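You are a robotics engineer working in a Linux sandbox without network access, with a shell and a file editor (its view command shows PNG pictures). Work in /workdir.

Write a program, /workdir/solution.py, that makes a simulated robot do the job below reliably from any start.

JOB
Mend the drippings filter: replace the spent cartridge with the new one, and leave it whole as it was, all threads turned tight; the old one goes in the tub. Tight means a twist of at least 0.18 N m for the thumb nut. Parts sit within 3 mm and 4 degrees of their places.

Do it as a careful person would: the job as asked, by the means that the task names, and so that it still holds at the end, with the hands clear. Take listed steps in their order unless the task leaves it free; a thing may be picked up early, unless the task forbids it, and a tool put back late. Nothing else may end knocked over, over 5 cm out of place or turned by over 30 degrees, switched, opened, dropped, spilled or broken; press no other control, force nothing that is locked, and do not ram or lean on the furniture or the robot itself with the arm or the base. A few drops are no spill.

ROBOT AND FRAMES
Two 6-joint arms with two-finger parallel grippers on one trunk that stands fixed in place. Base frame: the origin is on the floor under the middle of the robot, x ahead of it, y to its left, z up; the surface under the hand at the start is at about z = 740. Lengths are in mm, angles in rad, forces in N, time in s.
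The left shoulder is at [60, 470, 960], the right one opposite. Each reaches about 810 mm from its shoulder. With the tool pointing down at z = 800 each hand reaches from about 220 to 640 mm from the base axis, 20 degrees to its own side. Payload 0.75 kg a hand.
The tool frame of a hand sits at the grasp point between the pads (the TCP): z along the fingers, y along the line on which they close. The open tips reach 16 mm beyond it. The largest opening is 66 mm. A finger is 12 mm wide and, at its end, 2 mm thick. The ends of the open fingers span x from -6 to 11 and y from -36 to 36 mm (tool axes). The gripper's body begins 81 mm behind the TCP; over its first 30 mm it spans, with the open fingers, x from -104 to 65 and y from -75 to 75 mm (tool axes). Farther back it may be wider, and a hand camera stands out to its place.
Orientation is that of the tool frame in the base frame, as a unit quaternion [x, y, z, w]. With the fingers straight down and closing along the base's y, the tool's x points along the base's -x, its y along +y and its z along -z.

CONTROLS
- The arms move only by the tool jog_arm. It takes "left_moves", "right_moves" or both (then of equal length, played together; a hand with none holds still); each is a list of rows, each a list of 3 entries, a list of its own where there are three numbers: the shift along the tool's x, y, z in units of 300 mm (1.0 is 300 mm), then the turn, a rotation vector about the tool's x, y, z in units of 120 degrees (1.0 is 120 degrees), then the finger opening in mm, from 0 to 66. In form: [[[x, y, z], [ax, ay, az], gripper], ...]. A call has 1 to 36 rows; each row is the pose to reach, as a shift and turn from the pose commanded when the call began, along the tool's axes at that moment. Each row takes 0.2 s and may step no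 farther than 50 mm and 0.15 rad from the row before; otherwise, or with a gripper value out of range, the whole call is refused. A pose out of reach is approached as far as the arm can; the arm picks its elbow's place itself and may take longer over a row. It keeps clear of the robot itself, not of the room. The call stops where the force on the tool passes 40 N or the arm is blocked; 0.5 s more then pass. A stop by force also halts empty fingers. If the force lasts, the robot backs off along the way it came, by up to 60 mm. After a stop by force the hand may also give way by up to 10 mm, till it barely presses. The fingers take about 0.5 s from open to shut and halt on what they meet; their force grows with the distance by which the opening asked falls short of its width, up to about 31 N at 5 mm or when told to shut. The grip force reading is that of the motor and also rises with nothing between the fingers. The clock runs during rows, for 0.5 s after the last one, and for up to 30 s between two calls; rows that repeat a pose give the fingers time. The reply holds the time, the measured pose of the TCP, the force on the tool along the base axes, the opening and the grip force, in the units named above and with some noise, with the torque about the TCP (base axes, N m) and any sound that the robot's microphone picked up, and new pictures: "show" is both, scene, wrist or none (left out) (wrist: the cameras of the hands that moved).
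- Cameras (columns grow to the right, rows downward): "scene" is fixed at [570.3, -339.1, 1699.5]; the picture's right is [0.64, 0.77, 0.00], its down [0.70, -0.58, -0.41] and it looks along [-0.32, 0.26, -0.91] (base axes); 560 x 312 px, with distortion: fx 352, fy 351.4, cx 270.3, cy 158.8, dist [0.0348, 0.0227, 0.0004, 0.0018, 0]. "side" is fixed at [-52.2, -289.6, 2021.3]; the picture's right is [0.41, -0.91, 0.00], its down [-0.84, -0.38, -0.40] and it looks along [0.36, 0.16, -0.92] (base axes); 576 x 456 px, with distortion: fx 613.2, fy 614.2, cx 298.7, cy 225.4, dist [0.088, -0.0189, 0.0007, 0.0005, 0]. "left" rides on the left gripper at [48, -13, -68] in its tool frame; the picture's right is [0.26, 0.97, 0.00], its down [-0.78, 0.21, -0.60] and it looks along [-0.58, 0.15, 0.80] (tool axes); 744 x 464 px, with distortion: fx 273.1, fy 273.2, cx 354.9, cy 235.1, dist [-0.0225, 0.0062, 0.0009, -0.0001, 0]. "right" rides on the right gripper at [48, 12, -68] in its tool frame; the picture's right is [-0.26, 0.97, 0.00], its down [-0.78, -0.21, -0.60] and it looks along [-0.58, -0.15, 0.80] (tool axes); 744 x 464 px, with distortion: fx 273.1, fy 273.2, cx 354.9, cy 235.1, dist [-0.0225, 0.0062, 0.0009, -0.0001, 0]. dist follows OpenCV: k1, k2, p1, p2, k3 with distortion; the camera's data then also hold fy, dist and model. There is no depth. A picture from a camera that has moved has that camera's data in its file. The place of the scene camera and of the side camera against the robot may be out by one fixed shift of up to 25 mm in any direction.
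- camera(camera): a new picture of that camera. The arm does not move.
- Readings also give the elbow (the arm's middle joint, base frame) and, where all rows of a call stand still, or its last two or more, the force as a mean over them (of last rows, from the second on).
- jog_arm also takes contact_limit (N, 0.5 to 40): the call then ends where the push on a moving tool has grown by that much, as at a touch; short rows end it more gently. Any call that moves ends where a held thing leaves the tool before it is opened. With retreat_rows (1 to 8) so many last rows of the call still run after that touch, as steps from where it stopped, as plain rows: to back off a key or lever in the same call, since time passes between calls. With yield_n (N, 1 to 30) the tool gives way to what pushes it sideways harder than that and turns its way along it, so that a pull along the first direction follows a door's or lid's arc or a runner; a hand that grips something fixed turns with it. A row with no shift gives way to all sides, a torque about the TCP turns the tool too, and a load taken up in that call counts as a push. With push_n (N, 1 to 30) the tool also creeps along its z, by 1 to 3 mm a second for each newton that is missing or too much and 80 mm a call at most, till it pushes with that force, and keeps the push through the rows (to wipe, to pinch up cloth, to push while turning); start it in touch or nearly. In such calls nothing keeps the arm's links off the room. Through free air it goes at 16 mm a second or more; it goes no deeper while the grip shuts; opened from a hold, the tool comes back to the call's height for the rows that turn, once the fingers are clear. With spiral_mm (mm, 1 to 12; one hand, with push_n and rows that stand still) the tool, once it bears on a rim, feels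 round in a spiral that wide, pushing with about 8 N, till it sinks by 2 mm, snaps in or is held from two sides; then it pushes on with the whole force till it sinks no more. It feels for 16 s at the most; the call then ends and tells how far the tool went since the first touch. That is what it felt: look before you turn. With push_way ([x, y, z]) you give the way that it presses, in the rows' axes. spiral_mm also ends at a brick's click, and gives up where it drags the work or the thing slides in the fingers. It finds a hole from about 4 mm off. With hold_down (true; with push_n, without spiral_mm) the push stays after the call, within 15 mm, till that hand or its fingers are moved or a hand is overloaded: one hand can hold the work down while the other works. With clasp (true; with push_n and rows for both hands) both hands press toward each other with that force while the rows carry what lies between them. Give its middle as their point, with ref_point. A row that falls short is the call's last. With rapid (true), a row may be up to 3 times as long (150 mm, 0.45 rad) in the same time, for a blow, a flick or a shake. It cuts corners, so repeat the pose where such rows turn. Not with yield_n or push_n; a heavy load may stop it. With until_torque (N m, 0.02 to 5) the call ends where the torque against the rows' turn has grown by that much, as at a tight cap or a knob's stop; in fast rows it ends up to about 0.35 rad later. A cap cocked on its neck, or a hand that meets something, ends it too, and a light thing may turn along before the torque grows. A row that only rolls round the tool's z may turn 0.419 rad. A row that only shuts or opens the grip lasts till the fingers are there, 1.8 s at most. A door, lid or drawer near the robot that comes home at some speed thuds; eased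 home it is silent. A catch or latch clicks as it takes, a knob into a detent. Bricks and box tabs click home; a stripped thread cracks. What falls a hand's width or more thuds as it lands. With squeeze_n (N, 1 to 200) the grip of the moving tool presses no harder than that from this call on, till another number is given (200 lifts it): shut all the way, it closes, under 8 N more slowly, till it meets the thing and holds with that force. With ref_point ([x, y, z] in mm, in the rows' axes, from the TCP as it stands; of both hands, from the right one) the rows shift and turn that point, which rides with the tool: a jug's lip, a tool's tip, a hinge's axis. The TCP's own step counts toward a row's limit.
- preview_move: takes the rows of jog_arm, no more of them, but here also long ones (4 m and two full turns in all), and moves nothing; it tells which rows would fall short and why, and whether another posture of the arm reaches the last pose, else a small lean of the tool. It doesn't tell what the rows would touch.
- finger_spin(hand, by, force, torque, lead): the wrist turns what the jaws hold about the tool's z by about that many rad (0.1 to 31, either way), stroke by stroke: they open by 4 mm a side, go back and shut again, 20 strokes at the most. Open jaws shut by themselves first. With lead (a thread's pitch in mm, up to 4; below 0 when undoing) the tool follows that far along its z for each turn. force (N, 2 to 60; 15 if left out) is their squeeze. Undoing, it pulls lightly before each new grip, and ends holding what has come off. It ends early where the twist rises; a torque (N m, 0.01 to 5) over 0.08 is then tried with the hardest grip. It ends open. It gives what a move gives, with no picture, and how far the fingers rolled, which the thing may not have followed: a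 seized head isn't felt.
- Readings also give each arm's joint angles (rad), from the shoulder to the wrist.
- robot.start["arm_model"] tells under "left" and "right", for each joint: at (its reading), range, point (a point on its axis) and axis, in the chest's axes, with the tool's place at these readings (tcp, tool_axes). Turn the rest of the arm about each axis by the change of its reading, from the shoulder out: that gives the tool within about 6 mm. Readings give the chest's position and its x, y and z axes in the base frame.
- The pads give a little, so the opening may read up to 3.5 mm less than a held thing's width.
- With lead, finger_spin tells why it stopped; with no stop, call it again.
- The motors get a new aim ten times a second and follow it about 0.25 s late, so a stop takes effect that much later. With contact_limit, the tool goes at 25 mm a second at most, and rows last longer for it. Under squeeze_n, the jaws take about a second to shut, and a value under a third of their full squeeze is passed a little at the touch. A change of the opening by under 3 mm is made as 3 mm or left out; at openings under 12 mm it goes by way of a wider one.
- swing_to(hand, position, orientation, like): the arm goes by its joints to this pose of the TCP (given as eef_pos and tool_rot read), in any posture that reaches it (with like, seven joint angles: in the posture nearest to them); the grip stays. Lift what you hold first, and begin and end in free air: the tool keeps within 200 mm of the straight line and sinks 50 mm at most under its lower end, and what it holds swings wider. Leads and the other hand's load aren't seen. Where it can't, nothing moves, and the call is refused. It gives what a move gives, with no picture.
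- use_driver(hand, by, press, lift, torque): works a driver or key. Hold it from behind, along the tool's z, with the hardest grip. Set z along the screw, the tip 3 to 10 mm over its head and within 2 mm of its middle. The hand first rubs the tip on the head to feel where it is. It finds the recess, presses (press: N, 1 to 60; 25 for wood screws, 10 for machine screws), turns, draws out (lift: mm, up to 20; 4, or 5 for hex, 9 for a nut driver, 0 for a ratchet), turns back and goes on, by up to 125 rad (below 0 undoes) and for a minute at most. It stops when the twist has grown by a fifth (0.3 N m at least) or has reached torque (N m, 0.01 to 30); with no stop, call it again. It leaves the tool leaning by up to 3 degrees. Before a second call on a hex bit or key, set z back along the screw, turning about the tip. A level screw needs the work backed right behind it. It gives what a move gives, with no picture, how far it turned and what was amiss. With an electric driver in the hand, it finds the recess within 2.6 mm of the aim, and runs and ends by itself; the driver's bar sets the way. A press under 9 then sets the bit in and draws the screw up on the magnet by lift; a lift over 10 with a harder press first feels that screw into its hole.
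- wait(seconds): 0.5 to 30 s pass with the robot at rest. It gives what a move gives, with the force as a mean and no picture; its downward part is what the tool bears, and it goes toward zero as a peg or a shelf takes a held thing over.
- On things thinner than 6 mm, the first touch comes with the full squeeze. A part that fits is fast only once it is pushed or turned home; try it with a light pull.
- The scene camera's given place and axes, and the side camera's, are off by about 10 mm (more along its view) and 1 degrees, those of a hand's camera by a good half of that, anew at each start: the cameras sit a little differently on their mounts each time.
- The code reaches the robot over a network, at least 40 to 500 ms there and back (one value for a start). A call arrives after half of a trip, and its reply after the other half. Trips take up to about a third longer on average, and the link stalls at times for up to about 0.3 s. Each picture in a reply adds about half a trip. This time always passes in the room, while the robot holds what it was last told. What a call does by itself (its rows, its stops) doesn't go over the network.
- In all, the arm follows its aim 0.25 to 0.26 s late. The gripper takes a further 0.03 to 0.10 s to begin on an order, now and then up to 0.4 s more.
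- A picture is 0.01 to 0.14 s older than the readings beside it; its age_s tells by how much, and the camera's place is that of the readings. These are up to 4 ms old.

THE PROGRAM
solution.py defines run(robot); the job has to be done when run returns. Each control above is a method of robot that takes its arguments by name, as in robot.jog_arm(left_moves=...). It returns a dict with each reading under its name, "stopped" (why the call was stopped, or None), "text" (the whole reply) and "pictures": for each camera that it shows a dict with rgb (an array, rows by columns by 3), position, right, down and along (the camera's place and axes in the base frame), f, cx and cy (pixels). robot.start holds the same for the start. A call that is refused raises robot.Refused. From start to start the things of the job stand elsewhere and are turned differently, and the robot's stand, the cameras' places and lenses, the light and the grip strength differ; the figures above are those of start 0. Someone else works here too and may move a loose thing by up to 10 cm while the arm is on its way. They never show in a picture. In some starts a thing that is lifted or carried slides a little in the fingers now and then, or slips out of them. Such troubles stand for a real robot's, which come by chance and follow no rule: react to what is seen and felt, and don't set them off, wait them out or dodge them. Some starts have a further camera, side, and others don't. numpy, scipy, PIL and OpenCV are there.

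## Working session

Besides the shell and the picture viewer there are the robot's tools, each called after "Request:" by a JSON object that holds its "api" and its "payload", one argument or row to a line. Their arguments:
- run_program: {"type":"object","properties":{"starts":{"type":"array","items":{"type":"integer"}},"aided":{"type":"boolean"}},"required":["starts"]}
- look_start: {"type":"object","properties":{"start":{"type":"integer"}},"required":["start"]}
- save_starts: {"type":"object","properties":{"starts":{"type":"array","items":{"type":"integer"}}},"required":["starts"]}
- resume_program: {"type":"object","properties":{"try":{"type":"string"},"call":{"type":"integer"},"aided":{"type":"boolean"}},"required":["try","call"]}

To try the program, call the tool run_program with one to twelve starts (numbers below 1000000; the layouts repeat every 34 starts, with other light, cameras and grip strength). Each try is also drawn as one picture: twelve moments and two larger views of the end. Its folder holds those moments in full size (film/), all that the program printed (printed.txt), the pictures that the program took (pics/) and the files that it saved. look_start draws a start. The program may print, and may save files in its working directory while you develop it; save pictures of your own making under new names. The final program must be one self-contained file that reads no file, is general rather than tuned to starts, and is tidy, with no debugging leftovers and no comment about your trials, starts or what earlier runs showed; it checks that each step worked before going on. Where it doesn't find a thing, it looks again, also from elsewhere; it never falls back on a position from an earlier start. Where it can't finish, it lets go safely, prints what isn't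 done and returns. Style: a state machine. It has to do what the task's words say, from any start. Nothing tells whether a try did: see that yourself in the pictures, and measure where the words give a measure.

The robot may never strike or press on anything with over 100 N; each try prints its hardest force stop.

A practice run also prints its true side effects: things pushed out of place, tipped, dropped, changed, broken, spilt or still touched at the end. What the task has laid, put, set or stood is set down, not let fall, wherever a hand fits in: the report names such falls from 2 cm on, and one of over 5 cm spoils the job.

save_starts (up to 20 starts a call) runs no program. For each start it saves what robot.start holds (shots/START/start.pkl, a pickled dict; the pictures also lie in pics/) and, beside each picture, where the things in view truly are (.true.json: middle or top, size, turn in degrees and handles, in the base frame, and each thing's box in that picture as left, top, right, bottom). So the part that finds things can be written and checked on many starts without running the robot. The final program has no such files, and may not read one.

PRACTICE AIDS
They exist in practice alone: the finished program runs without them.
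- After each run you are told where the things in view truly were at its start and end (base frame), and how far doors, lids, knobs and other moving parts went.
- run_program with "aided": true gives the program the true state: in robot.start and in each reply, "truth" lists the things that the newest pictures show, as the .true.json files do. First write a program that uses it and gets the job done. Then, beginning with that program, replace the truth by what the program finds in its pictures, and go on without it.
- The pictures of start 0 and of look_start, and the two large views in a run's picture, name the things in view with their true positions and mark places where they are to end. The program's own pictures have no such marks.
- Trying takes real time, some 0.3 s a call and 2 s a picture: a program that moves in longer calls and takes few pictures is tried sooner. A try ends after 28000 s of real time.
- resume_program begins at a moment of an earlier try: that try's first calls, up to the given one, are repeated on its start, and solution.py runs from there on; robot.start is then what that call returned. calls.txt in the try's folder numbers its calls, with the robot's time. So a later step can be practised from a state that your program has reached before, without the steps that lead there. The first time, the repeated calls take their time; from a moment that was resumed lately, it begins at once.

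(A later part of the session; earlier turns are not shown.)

Request:
{"api": "run_program", "payload": {
  "starts": [11,13,14,15,17,18,19,21,22,24],
  "aided": true
}}

```text
start 11: the program ran to its end; ended at 904 s after 465 calls; force stops 0; side effects: none; picture: runs/031_start11/film.png
truly, at the start (base frame, mm): drippings crock middle [348.0, 30.0, 816.0], turned -90.0 degrees; new cartridge middle [544.0, -7.0, 757.0], turned 154.0 degrees; hopper sleeve middle [348.0, 30.0, 875.0], turned -90.0 degrees; strainer basket middle [348.0, 30.0, 918.0], turned -90.0 degrees; filter lid middle [348.0, 30.0, 945.0], turned -90.0 degrees; scrap top [358.0, -203.0, 744.0], turned -77.0 degrees; tub middle [358.0, -203.0, 760.0], turned -77.0 degrees
truly, at the end (base frame, mm): drippings crock middle [341.0, 31.0, 816.0], turned -97.0 degrees; new cartridge middle [341.0, 32.0, 851.0], turned -176.0 degrees; hopper sleeve middle [341.0, 30.0, 875.0], turned -92.0 degrees; strainer basket middle [341.0, 31.0, 918.0], turned -91.0 degrees; filter lid middle [341.0, 31.0, 945.0], turned -91.0 degrees; spent cartridge middle [361.0, -202.0, 761.0], turned -69.0 degrees; tub middle [361.0, -200.0, 760.0], turned -77.0 degrees
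truly, parts that move: green box right inner wall turns from 90 (shut) to 0 (open) degrees: 0 at the start, 0 to 0 on the way, 0 at the end; green box right wall top turns from 90 (shut) to 0 (open) degrees: 0 at the start, 0 to 0 on the way, 0 at the end
setback at call 277 APPROACH the thumb nut isn't where it was
The new cartridge is in, the filter is whole and tight, and the spent one is in the tub.

start 13: the program ran to its end; ended at 890 s after 485 calls; force stops 0; side effects: none; picture: runs/031_start13/film.png
truly, at the start (base frame, mm): drippings crock middle [333.0, 49.0, 816.0], turned -33.0 degrees; new cartridge middle [537.0, -94.0, 757.0], turned -175.0 degrees; hopper sleeve middle [333.0, 49.0, 875.0], turned -33.0 degrees; strainer basket middle [333.0, 49.0, 918.0], turned -33.0 degrees; filter lid middle [333.0, 49.0, 945.0], turned -33.0 degrees; scrap top [341.0, -332.0, 744.0], turned -107.0 degrees; tub middle [341.0, -332.0, 760.0], turned -107.0 degrees
truly, at the end (base frame, mm): drippings crock middle [333.0, 49.0, 816.0], turned -34.0 degrees; new cartridge middle [334.0, 49.0, 851.0], turned -151.0 degrees; hopper sleeve middle [333.0, 50.0, 875.0], turned -30.0 degrees; strainer basket middle [333.0, 51.0, 918.0], turned -40.0 degrees; filter lid middle [333.0, 51.0, 945.0], turned -34.0 degrees; spent cartridge middle [335.0, -327.0, 761.0], turned -1.0 degrees; scrap top [342.0, -331.0, 744.0], turned -107.0 degrees; tub middle [342.0, -331.0, 760.0], turned -107.0 degrees; kit label middle [397.0, 600.0, 815.0], turned -90.0 degrees; label feeder middle [423.0, 600.0, 777.0], turned -90.0 degrees
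truly, parts that move: green box right inner wall turns from 90 (shut) to 0 (open) degrees: 0 at the start, 0 to 0 on the way, 0 at the end; green box right wall top turns from 90 (shut) to 0 (open) degrees: 0 at the start, 0 to 0 on the way, 0 at the end; green box right outer wall turns from 90 (shut) to 0 (open) degrees: 0 at the start, 0 to 0 on the way, 0 at the end; green box right back ear turns from 90 (shut) to 0 (open) degrees: 0 at the start, 0 to 0 on the way, 0 at the end; green box right front ear turns from 90 (shut) to 0 (open) degrees: -0 at the start, -0 to -0 on the way, -0 at the end; green box right lid wing turns from 90 (shut) to 0 (open) degrees: 0 at the start, 0 to 0 on the way, 0 at the end
The new cartridge is in, the filter is whole and tight, and the spent one is in the tub.

start 14: the program ran to its end; ended at 776 s after 497 calls; force stops 0; side effects: none; picture: runs/031_start14/film.png
truly, at the start (base frame, mm): drippings crock middle [321.0, 68.0, 816.0], turned -145.0 degrees; new cartridge middle [318.0, -110.0, 757.0], turned -74.0 degrees; hopper sleeve middle [321.0, 68.0, 875.0], turned -145.0 degrees; strainer basket middle [321.0, 68.0, 918.0], turned -145.0 degrees; filter lid middle [321.0, 68.0, 945.0], turned -145.0 degrees; scrap top [396.0, -332.0, 744.0], turned -71.0 degrees; drippings filter leaflet middle [591.0, 65.0, 873.0], turned -108.0 degrees; tub middle [396.0, -332.0, 760.0], turned -71.0 degrees
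truly, at the end (base frame, mm): drippings crock middle [320.0, 68.0, 816.0], turned -145.0 degrees; new cartridge middle [321.0, 68.0, 851.0], turned -105.0 degrees; hopper sleeve middle [320.0, 69.0, 875.0], turned -144.0 degrees; strainer basket middle [320.0, 69.0, 918.0], turned -144.0 degrees; filter lid middle [320.0, 70.0, 945.0], turned -143.0 degrees; spent cartridge middle [396.0, -327.0, 761.0], turned -111.0 degrees; scrap top [397.0, -332.0, 744.0], turned -71.0 degrees; tub middle [397.0, -332.0, 760.0], turned -71.0 degrees; kit label middle [347.0, 650.0, 815.0], turned -90.0 degrees; label feeder middle [373.0, 650.0, 777.0], turned -90.0 degrees
truly, parts that move: green box right inner wall turns from 90 (shut) to 0 (open) degrees: 0 at the start, 0 to 0 on the way, 0 at the end; green box right wall top turns from 90 (shut) to 0 (open) degrees: 0 at the start, 0 to 0 on the way, 0 at the end; green box right outer wall turns from 90 (shut) to 0 (open) degrees: 0 at the start, 0 to 0 on the way, 0 at the end; green box right back ear turns from 90 (shut) to 0 (open) degrees: 0 at the start, 0 to 0 on the way, 0 at the end
setback at call 218 GRASP stopped in row 7 (right hand): the held thing left the tool; the commanded pose is now the measured one
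The new cartridge is in, the filter is whole and tight, and the spent one is in the tub.

start 15: the program ran to its end; ended at 825 s after 496 calls; force stops 0; side effects: none; picture: runs/031_start15/film.png
truly, at the start (base frame, mm): drippings crock middle [359.0, 52.0, 816.0], turned -127.0 degrees; new cartridge middle [470.0, -90.0, 757.0], turned 41.0 degrees; hopper sleeve middle [359.0, 52.0, 875.0], turned -127.0 degrees; strainer basket middle [359.0, 52.0, 918.0], turned -127.0 degrees; filter lid middle [359.0, 52.0, 945.0], turned -127.0 degrees; scrap top [333.0, -238.0, 744.0], turned -113.0 degrees; tub middle [333.0, -238.0, 760.0], turned -113.0 degrees
truly, at the end (base frame, mm): drippings crock middle [359.0, 53.0, 816.0], turned -127.0 degrees; new cartridge middle [359.0, 53.0, 851.0], turned 59.0 degrees; hopper sleeve middle [358.0, 53.0, 875.0], turned -129.0 degrees; strainer basket middle [357.0, 54.0, 918.0], turned -132.0 degrees; filter lid middle [357.0, 53.0, 945.0], turned -131.0 degrees; spent cartridge middle [331.0, -237.0, 761.0], turned 150.0 degrees; scrap top [335.0, -237.0, 744.0], turned -113.0 degrees; tub middle [335.0, -237.0, 760.0], turned -113.0 degrees
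truly, parts that move: green box right lid wing turns from 90 (shut) to 0 (open) degrees: 0 at the start, 0 to 0 on the way, 0 at the end; green box right outer wall turns from 90 (shut) to 0 (open) degrees: 0 at the start, 0 to 0 on the way, 0 at the end
The new cartridge is in, the filter is whole and tight, and the spent one is in the tub.

start 17: the program ran to its end; ended at 756 s after 497 calls; force stops 0; side effects: none; picture: runs/031_start17/film.png
truly, at the start (base frame, mm): drippings crock middle [298.0, 26.0, 816.0], turned -27.0 degrees; new cartridge middle [451.0, -169.0, 757.0], turned 138.0 degrees; hopper sleeve middle [298.0, 26.0, 875.0], turned -27.0 degrees; strainer basket middle [298.0, 26.0, 918.0], turned -27.0 degrees; filter lid middle [298.0, 26.0, 945.0], turned -27.0 degrees; scrap top [398.0, -367.0, 744.0], turned -96.0 degrees; tub middle [398.0, -367.0, 760.0], turned -96.0 degrees
truly, at the end (base frame, mm): drippings crock middle [297.0, 26.0, 816.0], turned -27.0 degrees; new cartridge middle [297.0, 27.0, 851.0], turned 144.0 degrees; hopper sleeve middle [296.0, 27.0, 875.0], turned -27.0 degrees; strainer basket middle [296.0, 27.0, 918.0], turned -28.0 degrees; filter lid middle [297.0, 27.0, 945.0], turned -27.0 degrees; spent cartridge middle [390.0, -367.0, 761.0], turned -75.0 degrees; scrap top [399.0, -367.0, 744.0], turned -96.0 degrees; kit label middle [347.0, 600.0, 815.0], turned -90.0 degrees; tub middle [399.0, -367.0, 760.0], turned -96.0 degrees; label feeder middle [373.0, 600.0, 777.0], turned -90.0 degrees
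truly, parts that move: green box right inner wall turns from 90 (shut) to 0 (open) degrees: 0 at the start, 0 to 0 on the way, 0 at the end; green box right wall top turns from 90 (shut) to 0 (open) degrees: 0 at the start, 0 to 0 on the way, 0 at the end; green box right back ear turns from 90 (shut) to 0 (open) degrees: 0 at the start, 0 to 0 on the way, 0 at the end; green box right lid wing turns from 90 (shut) to 0 (open) degrees: 0 at the start, 0 to 0 on the way, 0 at the end; green box right outer wall turns from 90 (shut) to 0 (open) degrees: 0 at the start, 0 to 0 on the way, 0 at the end
The new cartridge is in, the filter is whole and tight, and the spent one is in the tub.

start 18: the program ran to its end; ended at 799 s after 486 calls; force stops 0; side effects: none; picture: runs/031_start18/film.png
truly, at the start (base frame, mm): drippings crock middle [372.0, 113.0, 816.0], turned -30.0 degrees; new cartridge middle [426.0, -86.0, 757.0], turned 110.0 degrees; hopper sleeve middle [372.0, 113.0, 875.0], turned -30.0 degrees; strainer basket middle [372.0, 113.0, 918.0], turned -30.0 degrees; filter lid middle [372.0, 113.0, 945.0], turned -30.0 degrees; scrap top [367.0, -248.0, 744.0], turned -79.0 degrees; tub middle [367.0, -248.0, 760.0], turned -79.0 degrees; drippings filter leaflet middle [645.0, 38.0, 873.0], turned -98.0 degrees
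truly, at the end (base frame, mm): drippings crock middle [371.0, 114.0, 816.0], turned -31.0 degrees; new cartridge middle [371.0, 113.0, 851.0], turned 158.0 degrees; hopper sleeve middle [371.0, 115.0, 875.0], turned -33.0 degrees; strainer basket middle [370.0, 115.0, 918.0], turned -31.0 degrees; filter lid middle [369.0, 116.0, 945.0], turned -31.0 degrees; spent cartridge middle [362.0, -247.0, 761.0], turned -126.0 degrees; scrap top [367.0, -248.0, 744.0], turned -79.0 degrees; tub middle [367.0, -248.0, 760.0], turned -79.0 degrees; kit label middle [347.0, 650.0, 815.0], turned -90.0 degrees; label feeder middle [373.0, 650.0, 777.0], turned -90.0 degrees
truly, parts that move: green box right inner wall turns from 90 (shut) to 0 (open) degrees: 0 at the start, 0 to 0 on the way, 0 at the end; green box right wall top turns from 90 (shut) to 0 (open) degrees: 0 at the start, 0 to 0 on the way, 0 at the end; green box right back ear turns from 90 (shut) to 0 (open) degrees: 0 at the start, 0 to 0 on the way, 0 at the end; green box right outer wall turns from 90 (shut) to 0 (open) degrees: 0 at the start, 0 to 0 on the way, 0 at the end
The new cartridge is in, the filter is whole and tight, and the spent one is in the tub.

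start 19: the program ran to its end; ended at 566 s after 374 calls; force stops 0; side effects: none; picture: runs/031_start19/film.png
truly, at the start (base frame, mm): drippings crock middle [329.0, -36.0, 816.0], turned -107.0 degrees; new cartridge middle [433.0, -167.0, 757.0], turned 129.0 degrees; hopper sleeve middle [329.0, -36.0, 875.0], turned -107.0 degrees; strainer basket middle [329.0, -36.0, 918.0], turned -107.0 degrees; filter lid middle [329.0, -36.0, 945.0], turned -107.0 degrees; scrap top [467.0, -306.0, 744.0], turned -106.0 degrees; tub middle [467.0, -306.0, 760.0], turned -106.0 degrees
truly, at the end (base frame, mm): drippings crock middle [329.0, -36.0, 816.0], turned -106.0 degrees; red seal disc middle [329.0, -36.0, 831.0], turned -106.0 degrees; new cartridge middle [329.0, -35.0, 851.0], turned 108.0 degrees; clamp disc middle [329.0, -35.0, 874.0], turned -106.0 degrees; hopper sleeve middle [642.0, -413.0, 795.0], turned 171.0 degrees; strainer basket middle [311.0, -213.0, 754.0], turned -142.0 degrees; filter lid middle [320.0, -425.0, 759.0], turned -155.0 degrees; thumb nut middle [427.0, -96.0, 747.0], turned 30.0 degrees; spent cartridge middle [465.0, -305.0, 761.0], turned -142.0 degrees; scrap top [468.0, -306.0, 744.0], turned -106.0 degrees; tub middle [468.0, -306.0, 760.0], turned -106.0 degrees
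setback at call 275 APPROACH the thumb nut isn't where it was
setback at call 280 CHOOSE the thumb nut is out of reach
setback at call 298 CHOOSE the thumb nut is out of reach
setback at call 317 CHOOSE the thumb nut is out of reach
setback at call 334 CHOOSE the thumb nut is out of reach
setback at call 352 CHOOSE the thumb nut is out of reach
setback at call 370 CHOOSE the thumb nut is out of reach
Given up, as the thumb nut is out of reach. Not done: the thumb nut isn't on the filter; the hopper sleeve isn't on the filter; the strainer basket isn't on the filter; the filter lid isn't on the filter; the thumb nut isn't tight.

start 21: the program ran to its end; ended at 960 s after 491 calls; force stops 0; side effects: none; picture: runs/031_start21/film.png
truly, at the start (base frame, mm): drippings crock middle [446.0, 56.0, 816.0], turned -54.0 degrees; new cartridge middle [518.0, -92.0, 757.0], turned -120.0 degrees; hopper sleeve middle [446.0, 56.0, 875.0], turned -54.0 degrees; strainer basket middle [446.0, 56.0, 918.0], turned -54.0 degrees; filter lid middle [446.0, 56.0, 945.0], turned -54.0 degrees; scrap top [651.0, -156.0, 744.0], turned 170.0 degrees
truly, at the end (base frame, mm): drippings crock middle [445.0, 57.0, 816.0], turned -55.0 degrees; new cartridge middle [446.0, 57.0, 851.0], turned -86.0 degrees; hopper sleeve middle [444.0, 57.0, 875.0], turned -58.0 degrees; strainer basket middle [444.0, 58.0, 918.0], turned -56.0 degrees; filter lid middle [443.0, 58.0, 945.0], turned -55.0 degrees; spent cartridge middle [649.0, -168.0, 761.0], turned -78.0 degrees; scrap top [654.0, -163.0, 744.0], turned 172.0 degrees
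The new cartridge is in, the filter is whole and tight, and the spent one is in the tub.

start 22: the program ran to its end; ended at 884 s after 519 calls; force stops 0; side effects: none; picture: runs/031_start22/film.png
truly, at the start (base frame, mm): drippings crock middle [448.0, 128.0, 816.0], turned -100.0 degrees; new cartridge middle [551.0, -18.0, 757.0], turned 78.0 degrees; hopper sleeve middle [448.0, 128.0, 875.0], turned -100.0 degrees; strainer basket middle [448.0, 128.0, 918.0], turned -100.0 degrees; filter lid middle [448.0, 128.0, 945.0], turned -100.0 degrees; scrap top [388.0, -220.0, 744.0], turned -56.0 degrees; tub middle [388.0, -220.0, 760.0], turned -56.0 degrees
truly, at the end (base frame, mm): drippings crock middle [448.0, 128.0, 816.0], turned -100.0 degrees; new cartridge middle [448.0, 128.0, 851.0], turned 53.0 degrees; hopper sleeve middle [447.0, 129.0, 875.0], turned -106.0 degrees; strainer basket middle [447.0, 128.0, 918.0], turned -97.0 degrees; filter lid middle [447.0, 128.0, 945.0], turned -99.0 degrees; spent cartridge middle [379.0, -227.0, 761.0], turned 175.0 degrees; scrap top [382.0, -226.0, 744.0], turned -54.0 degrees; tub middle [382.0, -226.0, 760.0], turned -54.0 degrees; kit label middle [447.0, 650.0, 815.0], turned -90.0 degrees
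truly, parts that move: green box right inner wall turns from 90 (shut) to 0 (open) degrees: 0 at the start, 0 to 0 on the way, 0 at the end; green box right wall top turns from 90 (shut) to 0 (open) degrees: 0 at the start, 0 to 0 on the way, 0 at the end; green box right back ear turns from 90 (shut) to 0 (open) degrees: 0 at the start, 0 to 0 on the way, 0 at the end; green box right outer wall turns from 90 (shut) to 0 (open) degrees: 0 at the start, 0 to 0 on the way, 0 at the end; green box right lid wing turns from 90 (shut) to 0 (open) degrees: 0 at the start, 0 to 0 on the way, 0 at the end; green box right front ear turns from 90 (shut) to 0 (open) degrees: -0 at the start, -0 to -0 on the way, -0 at the end
setback at call 423 APPROACH the hopper sleeve isn't where it was
The new cartridge is in, the filter is whole and tight, and the spent one is in the tub.

start 24: the program ran to its end; ended at 889 s after 493 calls; force stops 0; side effects: none; picture: runs/031_start24/film.png
truly, at the start (base frame, mm): drippings crock middle [301.0, -71.0, 816.0], turned -93.0 degrees; new cartridge middle [501.0, -53.0, 757.0], turned 148.0 degrees; hopper sleeve middle [301.0, -71.0, 875.0], turned -93.0 degrees; strainer basket middle [301.0, -71.0, 918.0], turned -93.0 degrees; filter lid middle [301.0, -71.0, 945.0], turned -93.0 degrees; scrap top [370.0, -333.0, 744.0], turned -114.0 degrees; tub middle [370.0, -333.0, 760.0], turned -114.0 degrees
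truly, at the end (base frame, mm): drippings crock middle [301.0, -72.0, 816.0], turned -93.0 degrees; new cartridge middle [301.0, -71.0, 851.0], turned 162.0 degrees; hopper sleeve middle [300.0, -73.0, 875.0], turned -89.0 degrees; strainer basket middle [300.0, -73.0, 918.0], turned -91.0 degrees; filter lid middle [299.0, -74.0, 945.0], turned -92.0 degrees; spent cartridge middle [365.0, -332.0, 761.0], turned -128.0 degrees; scrap top [372.0, -332.0, 744.0], turned -114.0 degrees; tub middle [372.0, -332.0, 760.0], turned -114.0 degrees
The new cartridge is in, the filter is whole and tight, and the spent one is in the tub.
```

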